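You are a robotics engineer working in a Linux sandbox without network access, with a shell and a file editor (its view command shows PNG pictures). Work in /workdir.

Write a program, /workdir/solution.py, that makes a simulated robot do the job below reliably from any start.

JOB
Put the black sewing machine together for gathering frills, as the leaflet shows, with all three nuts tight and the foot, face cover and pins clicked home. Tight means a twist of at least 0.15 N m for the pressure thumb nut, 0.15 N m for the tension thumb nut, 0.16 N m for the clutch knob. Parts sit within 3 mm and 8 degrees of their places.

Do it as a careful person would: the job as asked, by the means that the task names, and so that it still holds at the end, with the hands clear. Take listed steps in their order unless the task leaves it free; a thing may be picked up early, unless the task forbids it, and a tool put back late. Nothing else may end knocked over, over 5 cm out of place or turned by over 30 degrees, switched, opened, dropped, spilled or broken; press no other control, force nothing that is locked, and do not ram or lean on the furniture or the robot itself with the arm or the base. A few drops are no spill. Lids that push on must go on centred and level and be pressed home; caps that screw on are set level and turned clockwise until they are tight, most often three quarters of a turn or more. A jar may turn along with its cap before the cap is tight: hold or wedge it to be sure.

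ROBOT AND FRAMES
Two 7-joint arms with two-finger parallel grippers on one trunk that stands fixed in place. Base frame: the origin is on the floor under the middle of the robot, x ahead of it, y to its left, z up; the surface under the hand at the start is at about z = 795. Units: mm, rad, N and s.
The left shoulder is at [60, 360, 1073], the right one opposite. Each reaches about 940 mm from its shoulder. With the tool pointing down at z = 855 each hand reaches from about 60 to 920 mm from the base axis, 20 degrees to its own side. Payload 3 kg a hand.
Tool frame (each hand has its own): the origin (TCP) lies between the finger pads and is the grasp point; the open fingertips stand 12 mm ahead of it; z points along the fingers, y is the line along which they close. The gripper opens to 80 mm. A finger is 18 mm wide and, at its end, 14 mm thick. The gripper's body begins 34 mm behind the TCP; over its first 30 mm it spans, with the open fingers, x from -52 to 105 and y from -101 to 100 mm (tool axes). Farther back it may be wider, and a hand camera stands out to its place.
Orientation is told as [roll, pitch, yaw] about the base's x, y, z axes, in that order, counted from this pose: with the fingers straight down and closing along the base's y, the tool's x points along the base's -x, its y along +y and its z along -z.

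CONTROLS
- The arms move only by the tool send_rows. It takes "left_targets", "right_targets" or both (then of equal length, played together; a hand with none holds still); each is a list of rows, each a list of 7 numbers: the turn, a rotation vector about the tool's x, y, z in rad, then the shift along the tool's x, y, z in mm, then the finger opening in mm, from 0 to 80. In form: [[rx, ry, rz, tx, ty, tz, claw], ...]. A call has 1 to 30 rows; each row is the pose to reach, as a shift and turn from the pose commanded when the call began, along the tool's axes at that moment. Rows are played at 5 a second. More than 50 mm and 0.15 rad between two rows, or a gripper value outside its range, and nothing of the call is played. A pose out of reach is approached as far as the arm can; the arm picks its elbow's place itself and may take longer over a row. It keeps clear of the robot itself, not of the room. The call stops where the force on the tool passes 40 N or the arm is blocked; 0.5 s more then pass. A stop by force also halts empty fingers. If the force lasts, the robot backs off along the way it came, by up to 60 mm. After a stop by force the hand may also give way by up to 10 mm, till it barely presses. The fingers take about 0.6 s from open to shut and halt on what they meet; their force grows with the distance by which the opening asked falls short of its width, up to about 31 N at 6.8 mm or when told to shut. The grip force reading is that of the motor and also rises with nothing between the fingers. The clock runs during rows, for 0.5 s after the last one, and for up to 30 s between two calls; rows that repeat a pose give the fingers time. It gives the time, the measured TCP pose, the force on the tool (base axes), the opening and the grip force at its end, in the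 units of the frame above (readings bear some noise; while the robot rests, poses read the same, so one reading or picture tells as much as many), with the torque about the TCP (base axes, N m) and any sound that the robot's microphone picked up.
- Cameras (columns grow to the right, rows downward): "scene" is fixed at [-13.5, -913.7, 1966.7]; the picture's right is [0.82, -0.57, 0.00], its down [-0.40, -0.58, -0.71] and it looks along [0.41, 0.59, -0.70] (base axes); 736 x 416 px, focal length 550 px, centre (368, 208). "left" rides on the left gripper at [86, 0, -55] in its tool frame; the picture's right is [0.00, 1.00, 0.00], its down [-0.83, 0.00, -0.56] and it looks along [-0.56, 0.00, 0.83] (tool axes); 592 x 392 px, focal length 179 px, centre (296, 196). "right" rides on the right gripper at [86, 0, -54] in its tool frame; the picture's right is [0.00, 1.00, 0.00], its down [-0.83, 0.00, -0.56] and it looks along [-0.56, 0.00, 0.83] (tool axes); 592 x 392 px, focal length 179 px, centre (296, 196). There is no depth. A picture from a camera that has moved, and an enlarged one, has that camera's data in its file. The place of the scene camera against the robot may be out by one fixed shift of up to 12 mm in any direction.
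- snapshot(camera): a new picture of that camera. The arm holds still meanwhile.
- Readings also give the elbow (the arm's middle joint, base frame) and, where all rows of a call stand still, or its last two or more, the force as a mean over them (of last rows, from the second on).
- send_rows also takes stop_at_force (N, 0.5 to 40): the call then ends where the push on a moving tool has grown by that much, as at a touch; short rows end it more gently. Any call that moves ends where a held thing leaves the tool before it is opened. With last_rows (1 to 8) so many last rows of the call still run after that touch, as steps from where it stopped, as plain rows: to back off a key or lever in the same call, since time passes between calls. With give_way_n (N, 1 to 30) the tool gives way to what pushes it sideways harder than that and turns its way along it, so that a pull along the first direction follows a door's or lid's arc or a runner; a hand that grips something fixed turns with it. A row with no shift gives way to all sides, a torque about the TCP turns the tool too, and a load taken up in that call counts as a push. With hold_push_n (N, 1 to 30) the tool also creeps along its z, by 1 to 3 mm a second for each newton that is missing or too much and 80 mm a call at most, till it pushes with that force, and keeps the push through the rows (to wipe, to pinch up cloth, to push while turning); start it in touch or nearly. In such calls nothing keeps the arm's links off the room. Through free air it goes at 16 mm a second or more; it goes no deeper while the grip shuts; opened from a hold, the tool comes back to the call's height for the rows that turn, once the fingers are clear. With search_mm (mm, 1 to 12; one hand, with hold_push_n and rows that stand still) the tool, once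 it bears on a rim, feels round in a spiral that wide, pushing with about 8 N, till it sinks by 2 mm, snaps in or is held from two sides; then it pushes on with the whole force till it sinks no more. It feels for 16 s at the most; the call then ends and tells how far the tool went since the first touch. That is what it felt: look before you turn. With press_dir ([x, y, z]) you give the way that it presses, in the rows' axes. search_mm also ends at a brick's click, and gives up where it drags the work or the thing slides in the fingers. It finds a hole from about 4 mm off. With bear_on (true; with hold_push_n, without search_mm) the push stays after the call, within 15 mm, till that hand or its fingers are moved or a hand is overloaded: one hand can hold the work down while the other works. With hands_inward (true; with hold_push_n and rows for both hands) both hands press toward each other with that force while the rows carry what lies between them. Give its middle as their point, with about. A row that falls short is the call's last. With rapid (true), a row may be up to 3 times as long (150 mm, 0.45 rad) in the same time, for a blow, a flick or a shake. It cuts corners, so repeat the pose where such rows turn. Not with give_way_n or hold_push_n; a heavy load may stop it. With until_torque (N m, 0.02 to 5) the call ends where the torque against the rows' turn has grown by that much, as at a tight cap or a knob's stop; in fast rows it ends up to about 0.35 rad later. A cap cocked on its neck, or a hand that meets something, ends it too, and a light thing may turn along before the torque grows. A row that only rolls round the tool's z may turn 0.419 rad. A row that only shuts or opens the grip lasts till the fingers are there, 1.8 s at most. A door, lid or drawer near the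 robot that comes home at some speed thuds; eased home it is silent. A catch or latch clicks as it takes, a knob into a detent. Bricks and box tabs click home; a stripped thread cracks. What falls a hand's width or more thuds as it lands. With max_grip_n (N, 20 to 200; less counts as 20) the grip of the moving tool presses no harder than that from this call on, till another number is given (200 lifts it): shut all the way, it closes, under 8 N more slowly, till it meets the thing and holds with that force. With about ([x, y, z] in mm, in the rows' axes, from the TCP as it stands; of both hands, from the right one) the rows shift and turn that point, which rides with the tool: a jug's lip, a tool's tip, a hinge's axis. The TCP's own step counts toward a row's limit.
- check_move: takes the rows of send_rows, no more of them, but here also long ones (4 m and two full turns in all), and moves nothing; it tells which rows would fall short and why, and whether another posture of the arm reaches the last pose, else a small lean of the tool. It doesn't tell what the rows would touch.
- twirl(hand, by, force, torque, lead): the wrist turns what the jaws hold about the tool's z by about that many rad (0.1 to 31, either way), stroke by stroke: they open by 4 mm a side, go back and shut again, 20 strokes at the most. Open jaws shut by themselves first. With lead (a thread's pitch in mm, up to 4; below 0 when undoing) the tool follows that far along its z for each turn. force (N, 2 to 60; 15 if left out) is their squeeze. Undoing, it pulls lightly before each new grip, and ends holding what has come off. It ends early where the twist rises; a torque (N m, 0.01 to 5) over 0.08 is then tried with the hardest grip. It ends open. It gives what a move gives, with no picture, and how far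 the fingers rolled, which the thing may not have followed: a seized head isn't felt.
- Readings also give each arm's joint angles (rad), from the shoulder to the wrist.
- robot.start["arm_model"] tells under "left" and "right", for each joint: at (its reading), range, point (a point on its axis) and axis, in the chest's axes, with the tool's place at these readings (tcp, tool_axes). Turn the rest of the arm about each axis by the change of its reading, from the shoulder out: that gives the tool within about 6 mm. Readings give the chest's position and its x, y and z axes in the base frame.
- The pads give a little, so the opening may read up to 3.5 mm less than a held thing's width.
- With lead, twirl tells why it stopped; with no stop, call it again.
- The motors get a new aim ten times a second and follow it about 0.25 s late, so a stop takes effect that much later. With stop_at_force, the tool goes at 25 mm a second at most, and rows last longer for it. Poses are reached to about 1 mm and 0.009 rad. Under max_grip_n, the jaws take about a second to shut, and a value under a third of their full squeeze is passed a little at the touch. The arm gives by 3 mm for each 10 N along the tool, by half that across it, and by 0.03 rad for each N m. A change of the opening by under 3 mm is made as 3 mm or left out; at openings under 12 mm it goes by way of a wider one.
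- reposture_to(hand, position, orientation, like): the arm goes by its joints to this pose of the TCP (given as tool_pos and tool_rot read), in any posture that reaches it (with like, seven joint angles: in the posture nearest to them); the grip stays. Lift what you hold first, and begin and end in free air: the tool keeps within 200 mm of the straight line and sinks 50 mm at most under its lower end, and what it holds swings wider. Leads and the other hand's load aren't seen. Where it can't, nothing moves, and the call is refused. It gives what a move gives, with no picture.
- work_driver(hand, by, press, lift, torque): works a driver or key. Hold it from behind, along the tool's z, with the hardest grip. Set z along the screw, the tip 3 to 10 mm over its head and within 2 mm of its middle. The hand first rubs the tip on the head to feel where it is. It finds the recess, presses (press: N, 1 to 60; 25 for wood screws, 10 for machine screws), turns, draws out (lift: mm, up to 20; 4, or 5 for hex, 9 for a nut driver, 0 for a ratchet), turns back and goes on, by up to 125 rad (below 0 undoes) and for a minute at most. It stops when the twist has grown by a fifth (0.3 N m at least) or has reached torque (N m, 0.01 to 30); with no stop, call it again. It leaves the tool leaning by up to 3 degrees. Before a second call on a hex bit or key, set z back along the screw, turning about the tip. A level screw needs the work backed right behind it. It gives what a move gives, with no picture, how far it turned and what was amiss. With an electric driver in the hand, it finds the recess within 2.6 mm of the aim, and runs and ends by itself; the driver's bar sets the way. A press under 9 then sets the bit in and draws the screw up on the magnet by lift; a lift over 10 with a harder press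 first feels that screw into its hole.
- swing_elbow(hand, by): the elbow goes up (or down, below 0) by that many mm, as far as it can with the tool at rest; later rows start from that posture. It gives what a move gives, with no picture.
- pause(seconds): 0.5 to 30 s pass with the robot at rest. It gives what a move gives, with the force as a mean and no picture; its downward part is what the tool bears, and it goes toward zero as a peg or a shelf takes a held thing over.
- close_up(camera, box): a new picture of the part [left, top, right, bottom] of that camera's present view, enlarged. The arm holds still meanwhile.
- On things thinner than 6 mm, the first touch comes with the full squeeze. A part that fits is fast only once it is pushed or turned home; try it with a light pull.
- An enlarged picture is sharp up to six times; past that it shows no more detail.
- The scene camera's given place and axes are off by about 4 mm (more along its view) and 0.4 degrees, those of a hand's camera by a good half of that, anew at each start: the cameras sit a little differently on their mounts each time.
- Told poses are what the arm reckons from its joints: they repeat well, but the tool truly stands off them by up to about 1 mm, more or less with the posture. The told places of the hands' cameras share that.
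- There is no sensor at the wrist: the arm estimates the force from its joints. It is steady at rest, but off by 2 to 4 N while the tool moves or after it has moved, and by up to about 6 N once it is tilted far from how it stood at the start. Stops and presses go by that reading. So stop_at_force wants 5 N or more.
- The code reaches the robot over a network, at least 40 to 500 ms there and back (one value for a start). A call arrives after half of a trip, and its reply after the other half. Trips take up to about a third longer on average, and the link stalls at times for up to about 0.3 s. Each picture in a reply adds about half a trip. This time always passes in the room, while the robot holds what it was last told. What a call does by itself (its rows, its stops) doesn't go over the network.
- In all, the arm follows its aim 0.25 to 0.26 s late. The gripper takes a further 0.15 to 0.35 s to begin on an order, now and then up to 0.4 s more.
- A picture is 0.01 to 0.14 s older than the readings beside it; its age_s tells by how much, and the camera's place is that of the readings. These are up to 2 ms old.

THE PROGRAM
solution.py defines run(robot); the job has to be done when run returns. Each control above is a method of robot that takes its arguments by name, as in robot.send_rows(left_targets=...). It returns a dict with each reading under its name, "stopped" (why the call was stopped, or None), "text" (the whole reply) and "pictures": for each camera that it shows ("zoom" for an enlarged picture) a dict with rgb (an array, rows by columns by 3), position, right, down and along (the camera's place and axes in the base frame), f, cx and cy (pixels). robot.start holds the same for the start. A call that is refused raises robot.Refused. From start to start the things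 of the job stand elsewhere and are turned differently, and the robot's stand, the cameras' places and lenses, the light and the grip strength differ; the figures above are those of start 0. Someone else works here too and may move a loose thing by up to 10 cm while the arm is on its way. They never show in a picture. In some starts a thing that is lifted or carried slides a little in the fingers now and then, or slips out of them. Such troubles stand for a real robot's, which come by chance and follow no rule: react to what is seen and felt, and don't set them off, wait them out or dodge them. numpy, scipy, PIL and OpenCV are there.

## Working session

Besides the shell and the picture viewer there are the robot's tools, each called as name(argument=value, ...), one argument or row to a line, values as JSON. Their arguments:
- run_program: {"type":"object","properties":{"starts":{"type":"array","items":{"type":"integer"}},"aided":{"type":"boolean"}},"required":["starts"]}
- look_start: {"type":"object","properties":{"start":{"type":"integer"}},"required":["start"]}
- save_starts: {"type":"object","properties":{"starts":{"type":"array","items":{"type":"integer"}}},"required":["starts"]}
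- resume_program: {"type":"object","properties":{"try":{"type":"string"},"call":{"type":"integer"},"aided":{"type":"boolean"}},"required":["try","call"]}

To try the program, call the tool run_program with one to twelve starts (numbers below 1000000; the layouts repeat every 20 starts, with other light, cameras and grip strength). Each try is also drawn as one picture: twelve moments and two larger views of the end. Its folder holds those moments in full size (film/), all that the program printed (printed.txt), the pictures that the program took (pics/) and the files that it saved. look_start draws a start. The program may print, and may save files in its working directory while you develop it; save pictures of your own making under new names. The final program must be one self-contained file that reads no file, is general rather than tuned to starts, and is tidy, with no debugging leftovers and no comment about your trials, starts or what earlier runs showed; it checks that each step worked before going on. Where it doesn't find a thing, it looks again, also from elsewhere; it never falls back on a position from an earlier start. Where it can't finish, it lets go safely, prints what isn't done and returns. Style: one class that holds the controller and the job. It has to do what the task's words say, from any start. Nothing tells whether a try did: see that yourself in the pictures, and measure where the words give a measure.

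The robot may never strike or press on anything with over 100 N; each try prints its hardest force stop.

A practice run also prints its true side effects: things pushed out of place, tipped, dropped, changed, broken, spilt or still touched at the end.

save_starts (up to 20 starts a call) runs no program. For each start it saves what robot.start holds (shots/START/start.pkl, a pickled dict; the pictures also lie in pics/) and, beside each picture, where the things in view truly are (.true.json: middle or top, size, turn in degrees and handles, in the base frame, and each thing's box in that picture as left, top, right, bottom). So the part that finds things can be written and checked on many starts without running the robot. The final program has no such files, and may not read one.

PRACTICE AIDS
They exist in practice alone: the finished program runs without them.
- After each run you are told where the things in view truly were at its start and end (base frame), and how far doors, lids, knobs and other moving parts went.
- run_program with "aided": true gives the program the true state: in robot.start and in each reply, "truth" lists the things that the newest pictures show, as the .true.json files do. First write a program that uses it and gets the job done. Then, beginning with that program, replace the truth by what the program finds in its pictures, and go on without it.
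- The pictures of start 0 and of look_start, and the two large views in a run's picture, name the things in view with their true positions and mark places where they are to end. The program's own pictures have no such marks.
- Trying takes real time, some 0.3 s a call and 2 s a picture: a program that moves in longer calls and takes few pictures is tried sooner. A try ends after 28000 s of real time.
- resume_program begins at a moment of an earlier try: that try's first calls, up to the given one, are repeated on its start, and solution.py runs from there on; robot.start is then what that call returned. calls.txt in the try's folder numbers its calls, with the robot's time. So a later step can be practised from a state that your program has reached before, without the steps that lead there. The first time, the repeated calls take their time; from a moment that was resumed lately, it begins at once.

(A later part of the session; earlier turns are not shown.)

```bash
cd /workdir && cat src/f_plan.py
```

```text
    # ---------------------------------------------------------------- choosing how to carry a part

    @staticmethod
    def width(name, hold):
        """How wide the part is between the fingers, across it or from end to end."""
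        return KINDS[NAMES[name]]["size"][2] if abs(hold[2, 1]) > 0.7 else STEPS[name]["width"]

    def open_width(self, name, hold):
        return self.width(name, hold) + 14

    def seat(self, name):
        return self.machine @ STEPS[name]["seat"]

    def plan_pick(self, hand, name, hold, spot=None):
        """How the hand gets this hold on the part, where it is or at the spot: cost, way and posture."""
        part = spot or self.parts[name]
        pose, grip = part["pose"], upright(part) @ hold
        if grip[2, 2] > (-0.45 if "of" in KINDS[part["kind"]] else -0.3):
            return np.inf, None, None
        turns = range(0, 360, KINDS[part["kind"]].get("period", 30 if grip[2, 2] < -0.99 else 15))
        from_front = part["kind"] == "foot" and grip[2, 2] > -0.54
        back = pose @ shift(-45, 0, 45) @ inv(pose) if from_front else shift(z=HOVER)
        ways = [[back @ pose @ turn(Z, angle) @ grip, pose @ turn(Z, angle) @ grip] for angle in turns]
        skip = [name, "room", "tray"] + (["machine"] if self.on_bed(pose) else [])
        with self.supposing(**{name: part}):
            return self.choose(hand, ways, self.open_width(name, hold), skip)

    def plan_fit(self, hand, name, hold):
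        """How the hand takes the part to its seat with this hold: cost, way and posture."""
        step, seat, ways = STEPS[name], self.seat(name), []
        for roll in step.get("rolls", ALL_ROUND):
            home = seat @ shift(z=step.get("ends", 0)) @ turn(Z, roll) @ hold
            if name == "foot":
                ways.append([seat @ shift(*offset) @ hold for offset in ((-70, 0, 22), (-45, 0, 0), (-5, 0, 0))])
            else:
                stroke = [home @ turn(Z, angle) for angle in (85, 170)] * step.get("screw", False)
                ways.append([shift(*seat[:3, 2] * (step["meets"] + 22 - step.get("ends", 0))) @ home, home, *stroke])
        with self.supposing(**{name: None}):
            return self.choose(hand, ways, step["width"] + 6, ["machine", *self.done], need=0)

    def takers(self, name, holds=None):
        """The hands and holds that can take the part to its seat, each with its cost, the best first."""
        takers = [(self.plan_fit(hand, name, hold)[0] + self.doubt[hand], hand, hold)
                  for hand in HANDS for hold in holds or STEPS[name]["grasps"]]
        return ranked(takers)[:4]

    def givers(self, name):
        """The hands and holds that can take the standing part away from where it is, the best first."""
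        tip, givers = KINDS[NAMES[name]]["tip"], []
        for leans in ((0,), (15, -15), (30, -30), (45, -45), (-55,)):
            holds = [grasp(tip + 9 * np.sin(np.radians(abs(lean))) * (tip < 9), lean) for lean in leans]
            if name == "cover":
                holds = [turn(Z, angle) @ hold for hold in holds for angle in range(0, 180, 30)]
            if name in ("plate", "foot") and leans[0]:
                holds += [shift(z=tip) @ turn(X, side) @ shift(z=-tip) @ hold for hold in holds for side in (-10, 10)]
            givers += [(self.plan_pick(hand, name, hold)[0] + self.doubt[hand] + abs(leans[0]) / 30, hand, hold)
                       for hand in HANDS for hold in holds]
            if min(givers, key=cheapest)[0] < 7 and (leans[0] or name != "foot"):
                break
        if min(givers, key=cheapest)[0] > 12:
            givers += [(self.plan_pick(hand, name, hold)[0] + 3, hand, hold)
                       for hand in HANDS for hold in self.awkward_holds(hand, name)]
        return ranked(givers)

    def breed(self, hand, name, claw, shape, vectors=((0, 0, 0),)):
        """Breeds poses of the tool on the part, each with a posture, till hand and arm have the most room.

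        Shape makes such poses, and their merit, of a yaw, two leans and a rise. They need room when shifted by each vector.
        """
        low, high = self.arms[hand]["limits"]
        bounds = np.array([(0, -70, -35, 0), (360, 45, 35, 6)])
        genes = np.c_[self.random.uniform(*bounds, (1500, 4)), self.seeds(1500) + (0, 1, 0, -1, 0, 0, 0)]
        for scatter in 0.85 ** np.arange(20):
            own, q = np.clip(genes[:, :4], *bounds), genes[:, 4:]
            holds, merit = shape(*own.T)
            for vector in vectors:
                tools = shift(*vector) @ self.parts[name]["pose"] @ holds
                q, good = self.solve(hand, tools, q, 12)
                merit = np.min([2 * self.box_gap(*self.hand_balls(hand, tools, fingers=False), self.obstacles()),
                                3 * self.box_gap(*self.hand_balls(hand, tools, claw), self.obstacles([name, "room", "tray"])),
                                self.gap(hand, q, with_hand=False), 2 * self.slack(hand, tools) + 2,
                                200 * np.minimum(q - low, high - q).min(1) - 12, np.where(good, merit, -50)], axis=0)
            best = np.argsort(-merit)[:40]
            genes = np.c_[own, q][best]
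            noise = self.random.normal(0, (15, 8, 4, 1, *[0.3] * 7), (280, 11))
            genes = np.r_[genes, np.tile(genes, (7, 1)) + scatter * noise]
        best = best[merit[best] > 6][::10]
        self.found[hand] += list(q[best])
        return holds[best]

    def awkward_holds(self, hand, name):
        """Holds that lean every way, for a part in a tight place."""
        model, half = KINDS[NAMES[name]], STEPS[name]["width"] / 2
        height, lowest = model["size"][2], model["tip"] if name in ("plate", "cover", "wheel") else 0.5

        def shape(yaw, lean, side, rise):
            across, along = np.sin(np.radians(np.abs((side, lean))))
            tip = np.maximum((half + 13) * across + 7 * along + lowest, height - 18) + rise
            holds = leaning(np.round(yaw / 180) * 180 if name in ("plate", "foot") else yaw, lean, side, tip)
            return holds, np.minimum(6 * (height - tip - half * across) - 12, 25 - np.maximum(abs(side) / 3, abs(side) - 2))

        return self.breed(hand, name, 2 * half + 14, shape)

    def free_spots(self, name, kind):
        """Where the part, standing or lying as this kind, has room, the middle between the arms first."""
        places = plane(self.machine @ shift(0, -60, TABLE), (225, 500), 25).reshape(-1, 3)
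        radius = np.hypot(*KINDS[kind]["size"][:2])
        keep_free = [box(*spans, self.machine) for spans in WORKING_ROOM]
        room = self.box_gap(places[:, None] + 5 * Z, radius, self.obstacles([name, "room"]) + keep_free)
        cost = np.linalg.norm(places[:, :2] - (430, 0), axis=1) + 6 * np.maximum(0, 70 - room)
        cost[(room < 25) | (apply(inv(self.machine), places)[:, 0] < radius - 230)] = np.inf
        for place in self.shunned:
            cost[np.linalg.norm(places - place, axis=1) < radius + 50] = np.inf
        spots = []
        for k in np.argsort(cost)[:np.isfinite(cost).sum()]:
            if len(spots) < 10 and all(np.linalg.norm(places[k] - spot) > 60 for spot in spots):
                spots.append(places[k])
        poses = [shift(*spot) @ turn(Z, yaw) for spot in spots for yaw in range(0, KINDS[kind].get("period", 1), 45)]
        return [placed(kind, pose) for pose in [self.machine @ spot for spot in BED_SPOTS] * (kind == "foot") + poses]

    def parking_spot(self, hand):
        """A free spot at which the hand can put down what it holds, standing if that can be."""
        name, hold = self.held[hand]
        for kind in [NAMES[name]] + toppled(name):
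            best = np.inf, None
            for spot in self.free_spots(name, kind):
                best = min(best, (self.plan_pick(hand, name, hold, spot)[0], spot), key=cheapest)
                if best[0] < 4:
                    break
            if best[1]:
                return best[1]
        raise RuntimeError("there is no room to put it down")

    def plan_relay(self, name, kind, takers, givers, limit=np.inf):
        """The hand, hold and spot by which the part gets to where one of the takers can have it as this kind."""
        best = limit, None
        for spot in self.free_spots(name, kind) if takers and givers else []:
            onward = min(fit + self.plan_pick(hand, name, hold, spot)[0] for fit, hand, hold in takers)
            for cost, hand, hold in givers[:8]:
                if cost + onward < best[0]:
                    there = self.plan_pick(hand, name, hold, spot)[0] / 2
                    best = min(best, (cost + there + onward, (hand, hold, spot)), key=cheapest)
            if best[1] and best[0] < givers[0][0] + takers[0][0] + 8:
                break
        return best[1]

    def plan_direct(self, name, takers):
        """The cost of the best way straight to the seat, and its hand and hold."""
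        return min(((fit + self.plan_pick(hand, name, hold)[0], (hand, hold, None)) for fit, hand, hold in takers),
                   key=cheapest, default=(np.inf, None))

    def plan_standing(self, name):
        """The hand and hold that take the part on, and the spot where it is to be taken anew, if it must be."""
        takers = self.takers(name)
        cost, direct = self.plan_direct(name, takers)
        awkward = takers and cost > takers[0][0] + 7
        return awkward and self.plan_relay(name, NAMES[name], takers, self.givers(name), cost) or cost < np.inf and direct

    def plan_toppled(self, name):
        """The same for a part that lies. A pin goes straight to its socket; the others are stood up first."""
        part = self.parts[name]
        kind, tip, back = part["kind"], KINDS[part["kind"]]["tip"], inv(upright(part))
        holds = [back @ turn(Z, yaw) @ grasp(max(tip, 0.5 + 9 * np.sin(np.radians(abs(lean)))), lean)
                 for yaw in (0, 90, 180, 270) for lean in ((0,) if kind == "lying pin" else (30, 18, 0, -20, -42, -52))]
        givers = ranked((self.plan_pick(hand, name, hold)[0] + self.doubt[hand], hand, hold) for hand in HANDS for hold in holds)
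        if kind == "lying pin":
            takers = self.takers(name, [shift(z=16) @ hold for hold in holds[::2]])
            cost, plan = self.plan_direct(name, takers)
            plan = cost < 16 and plan
        else:
            takers = self.takers(name) + [(6, hand, grasp(KINDS[NAMES[name]]["tip"])) for hand in HANDS]
            plan = self.plan_relay(name, NAMES[name], takers, [giver for giver in givers if giver[2][2, 2] < -0.55], 30)
            takers = [(0, hand, hold) for hand in HANDS for hold in holds if hold[2, 2] < -0.7]
        return plan or self.plan_relay(name, kind, takers, givers)

    def plan(self, name):
        return self.plan_toppled(name) if self.parts[name]["kind"] in toppled(name) else self.plan_standing(name)

    def plan_drag(self, hand, touch, name, vector):
        """How the shut fingers come to touch the part's top and draw it by the vector: cost, way and posture."""
        tool = self.parts[name]["pose"] @ touch
        return self.choose(hand, [[shift(z=HOVER) @ tool, tool, shift(*vector) @ tool]], 0, [name, "room", "tray"])

    def way_into_the_open(self, name):
        """The hand, its touch and the vector by which a part that cannot be taken is dragged to where it can."""
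        part, options = self.parts[name], []
        x, y, height = KINDS[part["kind"]]["size"]

        def shape(yaw, lean, side, _):
            touches = leaning(yaw, lean, side, height + 0 * yaw)
            corners = np.clip(-5 * touches[:, 2, :2], -1, 1) * (8, 12)
            return touches @ [shift(*-corner) for corner in corners], 30 - np.hypot(lean, side) / 3

        for vector in np.vstack([rim(length, 0, 12)[:, :3] for length in (45, 75, 105)]):
            course = part["pose"][:3, 3] + 9 * Z + np.outer((0.3, 0.65, 1), vector)
            if self.box_gap(course[None], min(x, y), self.obstacles([name, "room"]))[0] > 0:
                spot = dict(part, pose=shift(*vector) @ part["pose"])
                cost = min(self.plan_pick(hand, name, inv(upright(part)) @ grasp(5, lean), spot)[0]
                           for hand in HANDS for lean in (0, -20, 20))
                options.append((cost + np.linalg.norm(vector) / 20, vector))
        for _, vector in ranked(options)[:4]:
            for hand in sorted(HANDS, key=lambda hand: -self.slack(hand, part["pose"] @ grasp(0))):
                for touch in self.breed(hand, name, 0, shape, (vector, 0 * vector)):
                    if self.plan_drag(hand, touch, name, vector)[0] < np.inf:
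                        return hand, touch, name, vector
        return None

    def blocker(self, name):
        """The loose part close by without which the hands could get at this one."""
        apart = {neighbour: np.linalg.norm((part["pose"] - self.parts[name]["pose"])[:3, 3])
                 for neighbour, part in self.loose().items() if neighbour != name and part["kind"] in LOOSE}
        for neighbour in sorted(apart, key=apart.get)[:2]:
            with self.supposing(**{neighbour: None}):
                if apart[neighbour] < 140 and self.plan(name):
                    return neighbour
        return None

    def troublesome(self, name):
        """Whether the part stands in the hands' way to the foot's seat, or will be hard to get at later."""
        if name == "foot":
            return False
        hold, seat = STEPS["foot"]["grasps"][0], self.seat("foot")
        balls = self.hand_balls("left", [seat @ shift(x, 0, 0) @ hold for x in (-45, -25, -5)], 20, load=False)
        if self.box_gap(*balls, [self.part_box(self.parts[name])]).min() < 8:
            return True
        earlier = list(STEPS)[:list(STEPS).index(name)]
        with self.supposing(**{step: placed(NAMES[step], self.seat(step)) for step in earlier}):
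            later = self.givers(name)
        return not later or later[0][0] > 7 and self.givers(name)[0][0] < later[0][0] - 2
```

```bash
cd /workdir && cat src/g_hands.py src/h_job.py
```

```text
    # ---------------------------------------------------------------- taking and putting down

    def sight(self, hand, name, reach):
        """The part as the hand's camera sees it within so far of its place in the map, and the view."""
        kind, pose = self.parts[name]["kind"], self.parts[name]["pose"]
        x, y, z = KINDS[kind]["size"]
        view = self.shoot(hand, apply(pose, (0, 0, 0.7 * z)), 2 * (max(x, y) + reach) + 10 + z / 2)
        guesses = [pose] + [found for _, found in self.scan(view, kind, pose, (reach, reach))[:2]]
        found = [self.settle(view, kind, guess)[1] for guess in guesses]
        scores = self.likeness(view, kind, found)
        if scores.max() < (0.3 if "edges" in KINDS[kind] else 0.45):
            self.lose(name)
            raise RuntimeError("it is not where it was")
        turns = [found[scores.argmax()] @ turn(Z, angle) for angle in range(0, 360, KINDS[kind].get("period", 360))]
        pose = max(turns, key=lambda way: way[:3, 0] @ pose[:3, 0])
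        return dict(self.parts[name], pose=pose, score=scores.max(), eye=view["pose"][:3, 3]), view

    def locate(self, hand, name):
        """Puts the part right in the map by a look from as straight above as the hand can get."""
        here, eye = self.tool(hand), self.eye(hand)
        aside = (self.parts[name]["pose"] - eye)[:3, 3] * (1, 1, 0)
        looks = [shift(*aside * share) @ shift(z=rise) @ here for share in (1, 0.8, 0.6, 0.4, 0.2) for rise in (0, 40)]
        look = next((look for look in looks if self.in_picture(look @ self.lens[hand], name) and self.may_go(hand, look)), None)
        if look is not None:
            self.exits[hand].append(here)
            self.move(hand, look)
        if not self.hidden(self.eye(hand), name):
            self.parts[name] = self.sight(hand, name, 8 if self.parts[name]["kind"] == "pin" else 25)[0]
        if look is not None:
            self.move(hand, self.exits[hand].pop())

    def hidden(self, eye, name):
        """Whether the machine stands between the part's top and a camera at this pose."""
        part = self.parts[name]
        ray = np.linspace(part["pose"][:3, 3] + max(8, KINDS[part["kind"]]["size"][2]) * Z, eye[:3, 3], 60)
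        return self.box_gap(ray[None], 0, self.fixed["machine"])[0] < 3

    def in_picture(self, eye, name):
        """Whether a hand's camera at this pose has the whole of the part in its picture."""
        part = self.parts[name]
        x, y, z = apply(inv(eye), part["pose"][:3, 3])
        margin = min(30, max(KINDS[part["kind"]]["size"][:2])) + (20 if part["kind"] == "lying pin" else 8)
        return abs(x) + margin < 1.5 * z and abs(y) + margin < z and not self.hidden(eye, name)

    def lose(self, name):
        self.refuted.append(self.parts.pop(name))
        self.last_seen.setdefault(name, self.refuted[-1]["pose"])

    @staticmethod
    def shade(view, pose):
        """How light a reel's thread is beside its upper flange."""
        toward = unit((view["pose"] - pose)[:3, 3] * (1, 1, 0))
        sides = np.array([apply(turn(Z, angle), toward) for angle in range(-40, 41, 10)])
        thread, flange = (np.nanmedian(sample(view, pose[:3, 3] + radius * sides + np.reshape(heights, (-1, 1, 1)) * Z))
                          for radius, heights in ((14.5, (15, 20, 25, 30)), (12, (42,))))
        return thread / flange

    def bring(self, hand, planner, *arguments):
        """Takes the hand to the start of a way that the planner finds for it, and gives that way."""
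        for _ in range(3):
            _, way, q = planner(hand, *arguments)
            if way is not None and self.travel(hand, q):
                self.exits[hand] = [way[0]]
                return way
            if way is not None:
                self.bar(hand, q)
        raise RuntimeError(f"the {hand} arm has no free way there")

    def pick(self, hand, name, hold):
        """Takes the part with this hold and lifts it."""
        self.withdraw(hand)
        self.grip(hand, self.open_width(name, hold))
        over, goal = self.bring(hand, self.plan_pick, name, hold)
        back, planned = (over - goal)[:3, 3], self.parts[name]["pose"]
        shows = abs(back @ Z) > 0.9 * np.linalg.norm(back)
        shows &= "edges" in KINDS[self.parts[name]["kind"]] or not self.on_bed(planned)
        if shows:
            self.locate(hand, name)
        goal = self.parts[name]["pose"] @ inv(planned) @ goal
        if np.linalg.norm((goal - over)[:3, 3] + back) > 6:
            raise RuntimeError("it has been moved")
        self.move(hand, shift(*0.45 * back) @ goal)
        if shows and NAMES[name] != "pin" and not self.hidden(self.eye(hand), name):
            self.look_again(hand, name, hold)
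        self.reach(hand, shift(*3 * unit(back)) @ goal, 4, stop_at_force=10)
        tips = apply(goal, 12 * Z)
        low = tips[2] - 9 * abs(goal[2, 0]) < self.ground("case", tips)[2, 3] + 1.5
        if not self.slide(hand, -(3 + 2 * low) * unit(back), 0.7, stop_at_force=6) or low:
            self.slide(hand, 0.9 * unit(back))
        if abs(self.grip(hand, 0) - self.width(name, hold)) > 4:
            self.grip(hand, self.open_width(name, hold))
            self.refuted.append(self.parts[name])
            self.lose(name)
            raise RuntimeError("the fingers did not get it")
        part, slip = self.parts[name], untwist(inv(goal) @ self.tool(hand)) * (0, 1, 0, 1, 0, 1)
        self.take(hand, name, hold @ twist(slip))
        if not self.slide(hand, 10 * Z, 4, stop_at_force=22):
            self.release(hand, part, Z)
            self.lose(name)
            raise RuntimeError("it does not come up")
        self.move(hand, self.exits[hand].pop(), 15)

    def look_again(self, hand, name, hold):
        """Checks by a second look, from aslant, that the part is still there and as high as was thought."""
        first, (second, view) = self.parts[name], self.sight(hand, name, 12)
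        apart = (second["pose"] - first["pose"])[:3, 3]
        if np.linalg.norm(apart) > 3.5:
            steep, slant = (ray / ray[2] for ray in (part["eye"] - part["pose"][:3, 3] for part in (first, second)))
            rise = apart @ (steep - slant) / ((steep - slant) @ (steep - slant))
            rise = np.clip(rise, self.machine[2, 3] + TABLE - first["pose"][2, 3], 15)
            agree = np.linalg.norm(apart - rise * (steep - slant)) < 3.5
            if not agree or abs(rise) > 1.5:
                self.parts[name] = dict(first, pose=shift(*rise * steep) @ first["pose"]) if agree else second
                self.refuted += [second] * (not agree)
                raise RuntimeError("it is not quite where it seemed to be")
        if name == "reel 1" and "felt 2" in self.done and first["kind"] == "reel" and hold[2, 2] < -0.99:
            first["shade"] = self.shade(view, second["pose"])
            if first["shade"] > self.parts.get("reel 2", {}).get("shade", 0.34):
                self.swap_reels()
                raise RuntimeError("this is the lighter reel")

    def swap_reels(self):
        reels = {name: self.parts.pop(name) for name in ("reel 1", "reel 2") if name in self.parts}
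        self.parts.update({"reel 2" if name == "reel 1" else "reel 1": part for name, part in reels.items()})

    def take(self, hand, name, hold):
        """Enters in the map that the hand has the part, in this hold."""
        self.taken[name] = self.parts.pop(name, None)
        self.held[hand], self.pinch[hand] = (name, hold), self.now[hand + "_opening"]
        edges = KINDS[NAMES[name]]["edges"][0][::3, :3]
        points = apply(inv(hold), np.vstack([edges, edges * (1, 1, 0)]))
        self.load[hand] = np.c_[points, np.full(len(points), 10 if name == "wheel" else 4)]

    def carried(self, hand):
        """The pose of the part that the hand holds."""
        return self.tool(hand) @ inv(self.held[hand][1])

    def let_go(self, hand, part):
        """Enters in the map where the hand's part now is, or with None that it is lost."""
        self.last_seen[self.held[hand][0]] = self.carried(hand)
        name, _ = self.held.pop(hand)
        self.load[hand] = np.zeros((0, 4))
        if part:
            self.parts[name] = part

    def release(self, hand, part, out):
        """Opens the fingers round the part, enters it in the map and draws the hand out this way."""
        name, hold = self.held[hand]
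        self.let_go(hand, part)
        self.grip(hand, self.width(name, hold) + (5 if name in ("case", "bobbin") else 9))
        self.slide(hand, 12 * out, 4)
        self.withdraw(hand)

    def put_down(self, hand, spot):
        name, hold = self.held[hand]
        _, goal = self.bring(hand, self.plan_pick, name, hold, spot)
        self.reach(hand, shift(z=35) @ goal, 15)
        if not self.slide(hand, -23 * Z, 3, stop_at_force=8):
            self.shunned.append(spot["pose"][:3, 3])
            raise RuntimeError("something stands where it was to be put")
        self.slide(hand, -16 * Z, 1, stop_at_force=6)
        there = self.carried(hand) @ inv(upright(spot))
        pose = shift(*there[:2, 3], spot["pose"][2, 3]) @ turn(Z, np.degrees(roll_pitch_yaw(there)[2]))
        self.release(hand, dict(spot, pose=pose), Z)
        self.locate(hand, name)

    def drag(self, hand, touch, name, vector):
        """Draws the part along the ground, with the shut fingers on its top."""
        self.withdraw(hand)
        self.grip(hand, 0)
        self.bring(hand, self.plan_drag, touch, name, vector)
        self.locate(hand, name)
        part = self.parts[name]
        self.reach(hand, shift(z=7) @ part["pose"] @ touch, 6, stop_at_force=10)
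        self.slide(hand, -11 * Z, 0.7, stop_at_force=6)
        self.exits[hand] = [shift(*vector) @ self.exits[hand][0]]
        self.slide(hand, vector, 4, hold_push_n=5, press_dir=(-self.tool(hand)[2, :3]).tolist())
        self.parts[name] = dict(part, pose=shift(*vector) @ part["pose"])
        self.withdraw(hand)
        self.locate(hand, name)

    # ---------------------------------------------------------------- fitting

    def way_out(self, name):
        return -self.seat(name)[:3, 0] if name == "foot" else self.seat(name)[:3, 2]

    def depth(self, hand):
        """How far the held part still is from its seat, along its way in."""
        name = self.held[hand][0]
        return (self.carried(hand) - self.seat(name))[:3, 3] @ self.way_out(name)

    def approach(self, hand, name, hold):
        """Brings the hand before the part's seat, and gives its way in."""
        way = self.bring(hand, self.plan_fit, name, hold)
        if name == "foot":
            self.exits[hand].append(way.pop(1))
            self.move(hand, self.exits[hand][-1])
        return way

    def fit(self, hand, way):
        """Puts the held part on its seat by this way, makes it fast there and lets go."""
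        name, _ = self.held[hand]
        step, out = STEPS[name], self.way_out(name)
        self.heard = ""
        self.insert(hand, shift(*out * (step["meets"] + 5 - step.get("ends", 0))) @ way[1])
        if step.get("screw"):
            self.screw(hand)
        if step.get("click") and name != "foot":
            self.click(hand, -out)
        if name == "foot":
            self.release(hand, None, out)
            self.push_foot_home(hand, way)
        else:
            self.done.append(name)
            self.release(hand, placed(NAMES[name], self.seat(name)), out)
        if not step.get("screw") and not step.get("click"):
            self.check_seat(hand, name)

    def insert(self, hand, before):
        """Feels the held part into its hole or onto its stud, from this pose of the tool and from beside it."""
        name = self.held[hand][0]
        step, out = STEPS[name], self.way_out(name)
        ends = step.get("ends", 0)
        aim = ends - (0 if step.get("drop") or name == "foot" else 3)
        across = self.seat(name)[:3, 1]
        for aside in (0 * across, -across, across, np.cross(out, across), np.cross(across, out)):
            if self.depth(hand) > step["meets"]:
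                self.reach(hand, shift(*1.6 * aside) @ before, 15)
            for search in (0, 3, 5)[:2 if aside.any() else 3]:
                if search:
                    self.press(hand, -out, 10, search_mm=search)
                if self.depth(hand) > aim + 0.5 and "snap" not in self.heard:
                    self.slide(hand, -out * (self.depth(hand) - aim), 1.5, stop_at_force=9)
                if self.depth(hand) < ends + step.get("play", 2.5) or "snap" in self.heard:
                    return
            self.slide(hand, out * (step["meets"] + 5 - self.depth(hand)), 4)
        raise RuntimeError("it does not go in")

    def click(self, hand, way):
        """Presses until the catch is heard, at last a little deeper than the arm's sense of force asks."""
        for force, deeper in ((26, 0), (30, 0), (30, 1.5), (30, 2.5)):
            self.press(hand, way, force, 12)
            if deeper and "snap" not in self.heard:
                self.slide(hand, deeper * way, 0.5)
            if "snap" in self.heard:
                return
        raise RuntimeError("it did not click home")

    def screw(self, hand):
        """Turns the held nut until it is tight, and tries that with a firm grip. One that binds early is undone."""
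        name, hold = self.held[hand]
        turned = 0
        for _ in range(9):
            twirled = self.call("twirl", hand, by=12.5, force=15, torque=0.25, lead=1.0)
            turned += twirled["fingers rolled"]
            depth, there = self.depth(hand), inv(self.seat(name)) @ self.carried(hand)
            due = shift(z=max(0, STEPS[name]["ends"] - turned / (2 * np.pi))) @ turn(Z, np.degrees(roll_pitch_yaw(there)[2]))
            self.claw[hand] = twirled[hand + "_opening"]
            if np.linalg.norm((there - due)[:3, 3]) > 1.2:
                self.move(hand, self.seat(name) @ due @ hold, 1.5, stop_at_force=10)
            if "rose" in str(twirled["stopped"]):
                self.grip(hand, 0)
                if self.play(hand, [(0, 0, 0.012 * k, 0, 0, 0) for k in range(1, 26)], until_torque=0.2):
                    continue
                if turned > 22 or depth < 3 or name in self.resumed:
                    return
                self.call("twirl", hand, by=-turned - 7, force=30, lead=-1.0)
                break
        self.grip(hand, 0)
        raise RuntimeError("it does not get tight")

    def push_foot_home(self, hand, way):
        """Pushes the foot, which sits loosely on its peg, with the shut fingers until it clicks."""
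        ahead = -self.way_out("foot")
        self.grip(hand, 0)
        self.exits[hand] = [way[0], shift(*-40 * ahead) @ way[1]]
        self.move(hand, self.exits[hand][-1])
        self.reach(hand, shift(*-17 * ahead - Z) @ way[1], 15)
        self.slide(hand, 15 * ahead, 1.5, stop_at_force=10)
        self.click(hand, ahead)
        self.parts["foot"] = placed("foot", self.seat("foot"))
        self.done.append("foot")
        self.withdraw(hand)

    def seen_seated(self, hand, name, depth):
        """Whether the hand's camera shows the part on its seat, or so far before it at the most."""
        step, kind = STEPS[name], NAMES[name]
        seat = self.seat(name) @ turn(Z, step.get("rolls", (0,))[0])
        view = self.shoot(hand, apply(seat, 5 * Z), 2 * max(KINDS[kind]["size"]) + 25 + depth)
        offsets = [shift(x, y, z) for x, y, _ in plane(np.eye(4), (1.5, 1.5), 0.5).reshape(-1, 3) for z in np.arange(-3.5, depth, 0.5)]
        return self.likeness(view, kind, seat @ offsets).max() > step.get("plainness", 0.28)

    def check_seat(self, hand, name):
        """Looks whether the part has stayed on its seat. Its step is open again if it is found loose.

        The plate, which may lie cocked in its opening, is then taken anew from there.
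        """
        if self.seen_seated(hand, name, STEPS[name].get("play", 2.5) + 2) or self.doubted.count(name) > 2:
            return
        self.doubted.append(name)
        self.done.remove(name)
        if name == "plate":
            self.parts[name] = placed(name, self.seat(name) @ turn(Z, STEPS[name]["rolls"][0]))
            return
        seated = self.parts.pop(name)
        self.attempt(self.look_round, name)
        if any(twin not in self.parts for twin in NAMES if NAMES[twin] == NAMES[name] and twin not in self.done):
            self.parts[name] = seated
            self.done.append(name)

    def resume(self, name):
        """Goes on with a part that slipped out before its seat, if it is there; one to be made fast is felt for."""
        step = STEPS[name]
        del self.last_seen[name]
        for _, hand, hold in self.takers(name)[:1]:
            self.withdraw(hand)
            self.grip(hand, step["width"] + 8)
            way = self.approach(hand, name, hold)
            if step.get("screw") or step.get("click"):
                self.move(hand, way[1], 3, stop_at_force=8)
                if abs(self.grip(hand, 0) - step["width"]) < 2.5:
                    self.resumed.add(name)
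                    self.take(hand, name, hold)
                    self.fit(hand, way)
                else:
                    self.grip(hand, step["width"] + 8)
            elif self.seen_seated(hand, name, step["meets"]):
                self.parts[name] = placed(NAMES[name], self.seat(name))
                self.done.append(name)

    # ---------------------------------------------------------------- the job

    def search(self, name):
        """Looks for a part that is not in the map: among what is new, on its seat, a pin in its cup, then everywhere."""
        last = self.last_seen.get(name)
        self.look_round(name)
        if name in self.parts and self.parts[name]["score"] > 0.55:
            return
        if last is not None and self.over_seat(name, last):
            self.resume(name)
        elif name not in self.parts and (self.taken.get(name) or {}).get("kind") == "pin":
            self.parts[name], self.taken[name] = self.taken[name], None
        elif name not in self.parts:
            self.search_everywhere(name, last)

    def search_everywhere(self, name, last):
        places = [apply(self.machine, (x, y, TABLE)) for _, x, y in SECOND_SURVEY + SURVEY]
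        if last is not None:
            last = np.r_[last[:2, 3], places[0][2]]
            places = [last] + sorted(places, key=lambda place: np.linalg.norm(place - last))
        for height, slant, scatter in ((430, 0, 0), (300, 150, 60)):
            for k, place in enumerate(places + self.random.normal(0, (scatter, scatter, 0), (len(places), 3))):
                self.look_over(HANDS[bool(place[1] < 40)], place, height, slant, name)
                self.place_tray()
                if name in self.parts and self.parts[name]["score"] > 0.6 - 0.04 * k:
                    return
        raise LookupError(f"the {name} was not found")

    def advance(self, name):
        """Does the next thing that the part needs."""
        if self.held:
            holder = next(iter(self.held))
            self.put_down(holder, self.parking_spot(holder))
        elif name not in self.parts:
            self.search(name)
        elif plan := self.plan(name):
            hand, hold, spot = plan
            self.pick(hand, name, hold)
            if spot:
                self.put_down(hand, spot)
            else:
                self.fit(hand, self.approach(hand, name, hold))
        elif (neighbour := self.blocker(name)) and self.make_room(neighbour):
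            return
        elif self.parts[name]["score"] > 0.6 and (way := self.way_into_the_open(name)):
            self.drag(*way)
        else:
            self.lose(name)
            raise RuntimeError("no arm can take it to its seat")

    def make_room(self, name):
        """Moves a part that would be in the way, or hard to get at, to a better place; tells whether it could."""
        with self.supposing(**dict.fromkeys(self.loose())):
            takers = self.takers(name)
        self.shunned.append(self.parts[name]["pose"][:3, 3])
        relay = self.plan_relay(name, NAMES[name], takers, self.givers(name))
        if relay:
            self.pick(relay[0], name, relay[1])
            self.put_down(relay[0], relay[2])
        return bool(relay)

    def attempt(self, action, *arguments):
        """Tells whether the action went through."""
        try:
            action(*arguments)
        except (RuntimeError, ValueError, self.robot.Refused) as trouble:
            print(*arguments, "-", trouble)
            return False
        return True

    def assemble(self):
        for action in (self.find_machine, self.calibrate, self.find_leaflet, self.survey):
            if not any(self.attempt(action) for _ in range(3)):
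                raise LookupError("the machine and its parts could not be surveyed")
        for name in STEPS:
            if name in self.parts and not self.held and self.troublesome(name):
                self.attempt(self.make_room, name)
        for name in STEPS:
            for _ in range(30):
                if name not in self.done:
                    self.attempt(self.advance, name)
            if name not in self.done:
                raise LookupError(f"the {name} could not be fitted")

    def clear_hand(self, hand):
        """Puts down what the hand holds, or lets go of it where it is stuck, and takes the arm away."""
        if hand in self.held and not any(self.attempt(self.advance, self.held[hand][0]) for _ in range(3) if hand in self.held):
            if hand in self.held:
                self.release(hand, None, -self.tool(hand)[:3, 2])
        self.withdraw(hand)
        self.park(hand)

    def work(self):
        try:
            self.assemble()
        except LookupError as failure:
            print("Giving up:", failure)
        for hand in sorted(HANDS, key=lambda hand: hand not in self.held):
            any(self.attempt(self.clear_hand, hand) for _ in range(3))
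        left = [name for name in STEPS if name not in self.done]
        print("Not done: " + ", ".join(left) if left else "The machine is put together.")


def run(robot):
    SewingMachineJob(robot).work()
```

```bash
cd /workdir && cat ed.py; cat mkdev.sh build.sh tr.sh; cat fake.py t_b5.py; ls runs | tail -12; sed -n 1,200p runs/028_start252/printed.txt | cut -c1-200 | head -60
```

```text
def sub(f,a,b,n=1):
    s=open('/workdir/src/'+f).read(); assert s.count(a)>=1,(f,a); assert n==0 or s.count(a)==n,(f,a,s.count(a)); open('/workdir/src/'+f,'w').write(s.replace(a,b))
def between(f,a,b,new):
    s=open('/workdir/src/'+f).read(); i=s.index(a); j=s.index(b,i) if b else len(s); open('/workdir/src/'+f,'w').write(s[:i]+new+s[j:])
m,d,e,f,g,h='c_motion.py','d_eyes.py','e_parts.py','f_plan.py','g_hands.py','h_job.py'
sh build.sh
{ cat job.py; cat harness.py; sed -e '/^from job import/d' -e '/^from harness import/d' devjob.py; printf 'def run(robot):\n    begin(Dev,robot,0).work()\n'; } > solution.py
cat src/[a-z]_*.py > job.py
sed -e 's/ \+/ /g' -e 's/send_rows //' -e 's/^#[0-9]* [0-9]*s //' -e 's/, -60.3\]/]/' -e 's/ lean0//' "$@"
"""A kinematic stand-in for the robot, to try the planner offline."""
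from job import *
import pickle,copy
class Fake:
    class Refused(Exception): pass
    def __init__(s,k):
        s.start=pickle.load(open(f'/workdir/shots/{k%20}/start.pkl','rb')); s.now=dict(s.start); s.J=SewingMachineJob(s); s.calls=0
    def set(s,h,q,dt):
        P=s.J.links(h,q)[0,7]@s.J.arms[h]['tool']; s.calls+=1
        s.now=dict(s.now); s.now.update({h+'_joint angles':list(q),h+'_tool_pos':list(P[:3,3]),h+'_tool_rot':roll_pitch_yaw(P@DOWN),'time':round(s.now['time']+dt,1),'stopped':None}); s.J.now=s.now; return s.now
    def reposture_to(s,hand,position,orientation,like): return s.set(hand,np.array(like),1+np.abs(np.array(like)-s.J.joints(hand)).max()*1.3)
    def send_rows(s,**k):
        h='left' if 'left_targets' in k else 'right'; P=s.J.tool(h); q=s.J.joints(h)
        for r in k[h+'_targets']: q=s.J.solve(h,P@twist(r[:6]),q,4)[0][0]
        s.now=dict(s.now); s.now[h+'_opening']=r[6]
        return s.set(h,q,0.8+0.2*len(k[h+'_targets']))
    def close_up(s,camera,box):
        p=dict(s.start['pictures'][camera]); C=s.J.tool(camera)@s.J.lens[camera]
        p.update(position=C[:3,3],right=C[:3,0],down=C[:3,1],along=C[:3,2]); return dict(pictures=dict(zoom=p))
from fake import *
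import time
np.set_printoptions(precision=2,suppress=True,linewidth=200)
F=Fake(3); J=F.J; J.__dict__.update(pickle.load(open('runs/026_start223/map.pkl','rb'))); J.place_tray(); J.parts.pop('reel 2')
name='bobbin'; part=J.parts[name]
t=time.time(); print(J.plan(name),time.time()-t)
for k in range(3):
  t=time.time(); r=J.way_into_the_open(name); print(r and (r[0],r[3]),time.time()-t)
  if r: c,way,q=J.plan_drag(*r); print(c,q,way[1][:3].T,J.hand_gap(r[0],way,0,[name,'room']),J.gap(r[0],J.solve(r[0],way[1],q)[0],False))
027_start223
027_start235
028_start241
028_start243
028_start246
028_start249
028_start252
028_start253
028_start254
028_start256
028_start258
028_start259
plate - it is not where it was
plate - it slipped out of the fingers
long_spring - it is not where it was
long_spring - it is not quite where it seemed to be
long_spring - it is not where it was
long_spring - it is not quite where it seemed to be
long_spring - it is not where it was
long_spring - it has been moved
long_spring - it is not quite where it seemed to be
long_spring - it has been moved
long_spring - it has been moved
long_spring - it is not quite where it seemed to be
long_spring - it is not quite where it seemed to be
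long_spring - it has been moved
long_spring - it is not quite where it seemed to be
long_spring - it has been moved
long_spring - it is not quite where it seemed to be
long_spring - it has been moved
long_spring - it has been moved
long_spring - it has been moved
long_spring - it has been moved
long_spring - it is not where it was
long_spring - it is not quite where it seemed to be
long_spring - it has been moved
Giving up: the long_spring could not be fitted
Not done: long_spring, pressure_nut, wheel, washer, knob, pin 1, pin 2, felt 1, felt 2, reel 1, reel 2
```

```bash
cd /workdir && cat devjob.py drop.py; cut -c1-200 runs/028_start243/printed.txt | head -30;  cut -c1-200 runs/028_start256/printed.txt | head -40
```

```text
"""Practice wrapper: logs views and state."""
from job import *
from harness import *
import sys
class Dev(SewingMachineJob):
    def shoot(s,hand,point,span):
        v=super().shoot(hand,point,span)
        f=sys._getframe(1); tags=[]
        while f and len(tags)<3: tags.append(f.f_code.co_name); f=f.f_back
        pickle.dump(dict({k:x for k,x in v.items() if k not in('rgb','change')},n=s.robot.n,tags=tags,tool=s.tool(hand),machine=s.machine,doing=getattr(s,'doing',None),truth=s.robot.truth,held=dict(getattr(s,'held',{}))),open('views.log','ab'))
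        return v
    def say(s,*a): print(f"#{s.robot.n} {s.now['time']:.0f}s",*a,file=open('trace.txt','a'))
    def M(s,p): return apply(inv(s.machine),p[:3,3]).round(1).tolist()
    def advance(s,name):
        s.doing=name; return super().advance(name)
    def attempt(s,action,*a):
        def logged(*a):
            try: action(*a)
            except Exception as e:
                s.say('!!',action.__name__,*[x for x in a if isinstance(x,str)],type(e).__name__,str(e)[:90])
                if not isinstance(e,(RuntimeError,LookupError)): import traceback; traceback.print_exc()
                raise
        return super().attempt(logged,*a)
    def search(s,name):
        s.say('>> search',name,s.M(s.last_seen[name]) if name in s.last_seen else ''); super().search(name)
        s.say('>> found',*((s.parts[name]['kind'],s.M(s.parts[name]['pose']),round(float(s.parts[name]['score']),2)) if name in s.parts else ['nothing']),'DONE'*(name in s.done))
    def check_seat(s,hand,name):
        n=len(s.doubted); s.fitting0=s.fitting; s.fitting=None
        try: super().check_seat(hand,name)
        finally: s.fitting=s.fitting0
        if len(s.doubted)>n: s.say('>> doubted',name,'done' if name in s.done else 'UNDONE')
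    def seen_seated(s,hand,name,depth):
        r=super().seen_seated(hand,name,depth)
        if not r or depth>9: s.say('>> seen_seated',name,r)
        return r
    def drag(s,hand,touch,name,vector):
        s.notes=[]; a=s.M(s.parts[name]['pose'])
        try: super().drag(hand,touch,name,vector)
        finally: s.say('>> drag',name,hand[0],a,vector.round(),name in s.parts and s.M(s.parts[name]['pose']),*s.notes)
    def resume(s,name): s.say('>> resume',name); return super().resume(name)
    def work(s):
        t=time.time(); super().work(); s.say('>> end',len(s.done),'wall',round(time.time()-t),'cpu',round(time.process_time()))
    def make_room(s,name):
        s.doing=name; s.say('make_room',name); r=super().make_room(name); r or s.say('>> no relay'); return r
    def survey(s):
        super().survey(); pickle.dump(state(s),open('map.pkl','wb'))
        s.say('survey',s.machine[:3,3].round(1),'missing',[n for n in NAMES if n not in s.parts],'low',{n:round(float(p['score']),2) for n,p in s.parts.items() if p['score']<0.55})
    def pick(s,hand,name,hold):
        s.notes=[]; at=s.M(s.parts[name]['pose'])
        try: return super().pick(hand,name,hold)
        finally: s.say('pick',name,hand[0],f'lean{np.degrees(np.arccos(-hold[2,2])):.0f}',at,*s.notes,'o',s.now[hand+'_opening'])
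    def sight(s,hand,name,reach):
        a=s.parts[name]['pose']; s.notes=getattr(s,'notes',[]); b,v=super().sight(hand,name,reach); e=(v['pose']-a)[:3,3]
        s.notes.append(f"[{b['score']:.2f} {np.linalg.norm(a[:3,3]-b['pose'][:3,3]):.1f} {np.degrees(np.arccos(unit(e)[2])):.0f}d]"+(f"sh{s.shade(v,b['pose']):.2f}" if name[:4]=='reel' and reach<10 else '')); return b,v
    def put_down(s,hand,spot):
        name=s.held[hand][0]; s.notes=[]; super().put_down(hand,spot); s.say('   put',name,s.M(s.parts[name]['pose']),*s.notes)
    def call(s,control,hand,**k):
        q0=s.joints(hand); m0=np.array(s.now[hand+'_moment']); r=super().call(control,hand,**k)
        if 'until_torque' in k and hasattr(s,'notes'): s.notes.append('U(%s roll %.2f M %.2f>%.2f)'%('stop' if r['stopped'] else 'free',s.joints(hand)[6]-q0[6],m0@s.tool(hand)[:3,2],r[hand+'_moment']@s.tool(hand)[:3,2])+r.get('heard','')); return r
        if getattr(s,'fitting',None) and ('stop_at_force' in k or 'hold_push_n' in k or control=='twirl'):
            n,hold=s.fitting; P=inv(s.seat(n))@s.tool(hand)@inv(hold); F=s.seat(n)[:3,:3].T@r[hand+'_ft_force']
            s.notes.append(('S%d'%k['search_mm'] if 'search_mm' in k else 'P' if 'hold_push_n' in k else 'T%.1f'%r['fingers rolled'] if control=='twirl' else 'stop' if r['stopped'] else 'free')+'(%.1f %.1f %.1f|%.0f %.0f %.0f)'%(*P[:3,3],*F)+r.get('heard',''))
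        elif r.get('heard') or r['stopped'] and 'changed by' not in r['stopped']: s.say('      >>',control,hand,r['stopped'] and r['stopped'].split('): ')[-1][:50],r.get('heard',''),s.M(s.tool(hand)))
        return r
    def fit(s,hand,way):
        s.notes=[]; s.fitting=s.held[hand]; name=s.fitting[0]
        try: return super().fit(hand,way)
        finally: s.say('   fit',name,hand[0],*s.notes); s.fitting=None
def views(run):
    import glob,cv2
    d=glob.glob(f'/workdir/runs/{run}')[0]; f=open(d+'/views.log','rb'); out=[]; fs=sorted(glob.glob(d+'/pics/*zoom.png'),key=lambda f:int(f.split('/')[-1].split('_')[0]))
    while True:
        try: v=pickle.load(f)
        except EOFError: return out
        v['fn']=fs[len(out)] if len(out)<len(fs) else None; out.append(v)
def rgb(v):
    if 'rgb' not in v: v['rgb']=cv2.imread(v['fn'])[:,:,::-1].astype(np.float32)
    v.setdefault('change',np.ones(v['rgb'].shape[:2],np.float32))
    return v
def state(J): return {k:getattr(J,k) for k in('machine','mount','bias','fixed','parts')}
import sys; sys.path.append('/workdir')
from devjob import *
class Drop(Dev):
    def approach(s,hand,name,hold):
        return super().approach(hand,name,hold) if name[:3]=='pin' else None
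    def fit(s,hand,way):
        name=s.held[hand][0]
        if name[:3]=='pin': super().fit(hand,way)
        s.ok=True
        if hand in s.held: s.put_down(hand,s.parking_spot(hand))
    def look_again(s,hand,name,hold):
        if name=='reel 1' and 'felt 2' in s.done: s.done.remove('felt 2')
        return super().look_again(hand,name,hold)
def run(robot):
    J=begin(Drop,robot,0); rng=np.random.default_rng(int(robot.start['right_tool_pos'][0]*10+robot.start['left_tool_pos'][1]*100))
    J.find_machine(); J.calibrate(); J.find_leaflet(); J.survey(); t0=time.time()
    names=list(rng.permutation(['pin 1','foot','long_spring','reel 1','pressure_nut','bobbin','short_spring','tension_nut','pin 2','foot']))
    for name in map(str,names):
        if time.time()-t0>2000: break
        J.doing=name
        def drop(name):
            if J.held: h=next(iter(J.held)); J.put_down(h,J.parking_spot(h))
            if name not in J.parts: J.search(name)
            cost,hand,hold=J.givers(name)[0]; J.pick(hand,name,hold)
            S=J.free_spots(name,'case'); best=(np.inf,)
            for spot in [S[k]['pose'] for k in rng.permutation(len(S))[:6]]:
                h=rng.uniform(50,120); t=rng.uniform(45,85)
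                ways=[[shift(*spot[:3,3])@shift(z=h)@turn(Z,a)@turn(Y,t)@DOWN] for a in range(0,360,45)]
                best=J.choose(hand,ways,need=12)
                if best[0]<6: break
            if best[0]==np.inf or not J.travel(hand,best[2]): raise RuntimeError('no drop pose')
            P=J.carried(hand); J.let_go(hand,None); J.grip(hand,60); J.robot.pause(seconds=2)
            J.say('== dropped',name,J.M(P),round(t))
        try:
            if name in J.parts and J.parts[name]['kind']!=NAMES[name]: continue
            if not any(J.attempt(drop,name) for _ in range(2)): continue
            J.ok=False
            for _ in range(12):
                if not J.ok or J.held: J.attempt(J.advance,name)
            J.say('== RESULT',name,J.ok)
        except LookupError as e:
            J.say('== RESULT',name,'LOST'); J.done.append(name)
    for h in HANDS: J.attempt(J.clear_hand,h)
pin 1 - it slipped out of the fingers
pin 1 - no arm can take it to its seat
pin 1 - no arm can take it to its seat
pin 1 - the fingers did not get it
Giving up: the pin 1 was not found
Not done: pin 1, pin 2, felt 1, felt 2, reel 1, reel 2
cover - it is not where it was
pin 2 - it slipped out of the fingers
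pin 2 - it is not where it was
pin 2 - it is not where it was
pin 2 - it is not where it was
pin 2 - it is not where it was
pin 2 - it is not where it was
pin 2 - it is not where it was
pin 2 - it is not where it was
pin 2 - it is not where it was
pin 2 - it is not where it was
pin 2 - it is not where it was
pin 2 - it is not where it was
pin 2 - it is not where it was
reel 1 - this is the lighter reel
The machine is put together.
```

```bash
cd /workdir && grep -n -i "pin" runs/028_start243/trace.txt | sh tr.sh | cut -c1-330 | head -30; echo; grep -n -i "pin\|plate" runs/028_start256/trace.txt | sh tr.sh | cut -c1-330 | head -70
```

```text
44:#685 1703s pick pin 1 l [149.1, 296.1, -51.1] [0.63 1.6 0d] o 5.3
45:#687 1708s !! advance pin 1 RuntimeError it slipped out of the fingers
46:#687 1708s >> search pin 1 [105.4, 125.9, 144.9]
47:#701 1742s >> found lying pin [125.9, 115.6] 0.54 
48:#701 1742s !! advance pin 1 RuntimeError no arm can take it to its seat
49:#701 1742s >> search pin 1 [105.4, 125.9, 144.9]
50:#717 1784s >> found lying pin [125.4, 116.1] 0.51 
51:#717 1784s !! advance pin 1 RuntimeError no arm can take it to its seat
52:#717 1784s >> search pin 1 [105.4, 125.9, 144.9]
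53:#745 1863s >> found pin [147.6, 295.5, -51.1] 0.63 
54:#759 1891s pick pin 1 l [147.6, 295.5, -51.1] [0.97 0.9 0d] o 19.0
55:#759 1891s !! advance pin 1 RuntimeError the fingers did not get it
56:#759 1891s >> search pin 1 [105.4, 125.9, 144.9]
57:#945 2306s !! advance pin 1 LookupError the pin 1 was not found

6:#154 285s pick plate l lean15 [-165.0, 220.4] [0.75 0.3 17d] [0.79 0.9 49d] o 7.4
7:#163 297s >> seen_seated plate False
8:#163 297s >> doubted plate UNDONE
9:#163 297s fit plate l stop(0.6 -0.9 1.1|-0 1 1) free(-0.2 -0.7 25.9|-0 1 -1)
10:#174 313s pick plate l lean15 [0.0, 137.8, -4.3] [0.49 1.0 37d] [0.44 0.3 49d] o 7.4
11:#182 324s >> seen_seated plate False
12:#182 324s >> doubted plate UNDONE
13:#182 324s fit plate l stop(1.1 -0.1 1.0|0 -0 2) free(0.6 -0.2 25.2|-1 1 -1)
14:#194 341s pick plate l lean15 [0.0, 137.8, -4.3] [0.46 0.8 37d] [0.40 0.2 49d] o 7.4
15:#202 352s >> seen_seated plate False
16:#202 352s >> doubted plate UNDONE
17:#202 352s fit plate l free(0.6 0.0 1.1|-1 0 7) free(-0.4 -1.1 24.4|1 -0 0)
18:#214 369s pick plate l lean15 [0.0, 137.8, -4.3] [0.39 1.0 37d] [0.40 0.2 49d] o 7.4
19:#222 379s >> seen_seated plate False
20:#222 379s fit plate l stop(0.4 -0.5 0.1|1 2 1) free(0.1 -1.0 25.7|2 1 0)
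54:#699 1675s pick pin 1 l [91.6, 286.6, -51.1] [0.71 1.2 0d] o 5.2
55:#709 1701s fit pin 1 l stop(0.4 -0.7 5.1|2 -2 2) P(0.2 -1.2 -0.1|4 -0 26)snap free(0.6 0.1 36.1|1 -1 1)
56:#723 1724s pick pin 2 l [76.7, 253.8, -51.1] [0.64 0.5 0d] o 4.7
57:#726 1729s !! advance pin 2 RuntimeError it slipped out of the fingers
58:#726 1729s >> search pin 2 [41.8, -11.0, 218.6]
59:#730 1731s >> found lying pin [231.1, 71.5] 0.73 
60:#744 1776s >> drag pin 2 l [231.1, 71.5] [-52. 91. 0.] False [0.81 1.2 8d]
61:#744 1776s !! advance pin 2 RuntimeError it is not where it was
62:#744 1776s >> search pin 2 [41.8, -11.0, 218.6]
63:#751 1786s >> found lying pin [231.2, 71.1] 0.73 
64:#763 1832s >> drag pin 2 l [231.2, 71.1] [-52. 91. 0.] False [0.88 0.3 0d]
65:#763 1832s !! advance pin 2 RuntimeError it is not where it was
66:#763 1832s >> search pin 2 [41.8, -11.0, 218.6]
67:#769 1843s >> found lying pin [230.4, 72.5] 0.73 
68:#781 1888s >> drag pin 2 l [230.4, 72.5] [-52. 91. 0.] False [0.88 0.7 0d]
69:#781 1888s !! advance pin 2 RuntimeError it is not where it was
70:#781 1888s >> search pin 2 [41.8, -11.0, 218.6]
71:#786 1897s >> found lying pin [228.9, 73.3] 0.73 
72:#798 1944s >> drag pin 2 l [228.9, 73.3] [-52. 91. 0.] False [0.88 0.7 0d]
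73:#798 1944s !! advance pin 2 RuntimeError it is not where it was
74:#798 1944s >> search pin 2 [41.8, -11.0, 218.6]
75:#804 1954s >> found lying pin [226.4, 77.7] 0.73 
76:#816 1998s >> drag pin 2 l [226.4, 77.7] [-37. 65. 0.] False [0.88 0.6 0d]
77:#816 1998s !! advance pin 2 RuntimeError it is not where it was
78:#816 1998s >> search pin 2 [41.8, -11.0, 218.6]
79:#821 2007s >> found lying pin [223.7, 81.1] 0.74 
80:#835 2060s >> drag pin 2 l [223.7, 81.1] [-52. 91. 0.] False [0.89 0.5 0d]
81:#835 2060s !! advance pin 2 RuntimeError it is not where it was
82:#835 2060s >> search pin 2 [41.8, -11.0, 218.6]
83:#842 2071s >> found lying pin [217.5, 91.0] 0.74 
84:#856 2122s >> drag pin 2 l [217.5, 91.0] [-52. 91. 0.] False [0.88 0.8 0d]
85:#856 2122s !! advance pin 2 RuntimeError it is not where it was
86:#856 2122s >> search pin 2 [41.8, -11.0, 218.6]
87:#863 2133s >> found lying pin [213.2, 98.2] 0.74 
88:#875 2175s >> drag pin 2 l [213.2, 98.2] [-65. 38. 0.] False [0.93 0.8 23d]
89:#875 2175s !! advance pin 2 RuntimeError it is not where it was
90:#875 2175s >> search pin 2 [41.8, -11.0, 218.6]
91:#881 2185s >> found lying pin [211.1, 98.8] 0.74 
92:#895 2236s >> drag pin 2 l [211.1, 98.8] [-52. 91. 0.] False [0.88 0.4 0d]
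93:#895 2236s !! advance pin 2 RuntimeError it is not where it was
94:#895 2236s >> search pin 2 [41.8, -11.0, 218.6]
95:#902 2246s >> found lying pin [201.1, 113.7] 0.74 
96:#916 2296s >> drag pin 2 l [201.1, 113.7] [ 0. 75. 0.] False [0.88 1.3 0d]
97:#916 2296s !! advance pin 2 RuntimeError it is not where it was
98:#916 2296s >> search pin 2 [41.8, -11.0, 218.6]
99:#921 2304s >> found lying pin [200.9, 124.9] 0.74 
100:#934 2349s >> drag pin 2 l [200.9, 124.9] [ 0. 75. 0.] False [0.88 0.4 0d]
101:#934 2349s !! advance pin 2 RuntimeError it is not where it was
102:#934 2349s >> search pin 2 [41.8, -11.0, 218.6]
103:#939 2357s >> found lying pin [201.0, 136.8] 0.74 
104:#953 2402s >> drag pin 2 l [201.0, 136.8] [ 0. 45. 0.] [211.6, 155.3, -60.3] [0.88 0.7 0d] [0.67 28.0 0d]
106:#965 2438s >> drag pin 2 l [211.6, 155.3] [ 0. 75. 0.] False [0.84 12.9 0d]
107:#965 2438s !! advance pin 2 RuntimeError it is not where it was
108:#965 2438s >> search pin 2 [41.8, -11.0, 218.6]
109:#970 2445s >> found lying pin [202.3, 157.0] 0.74 
```

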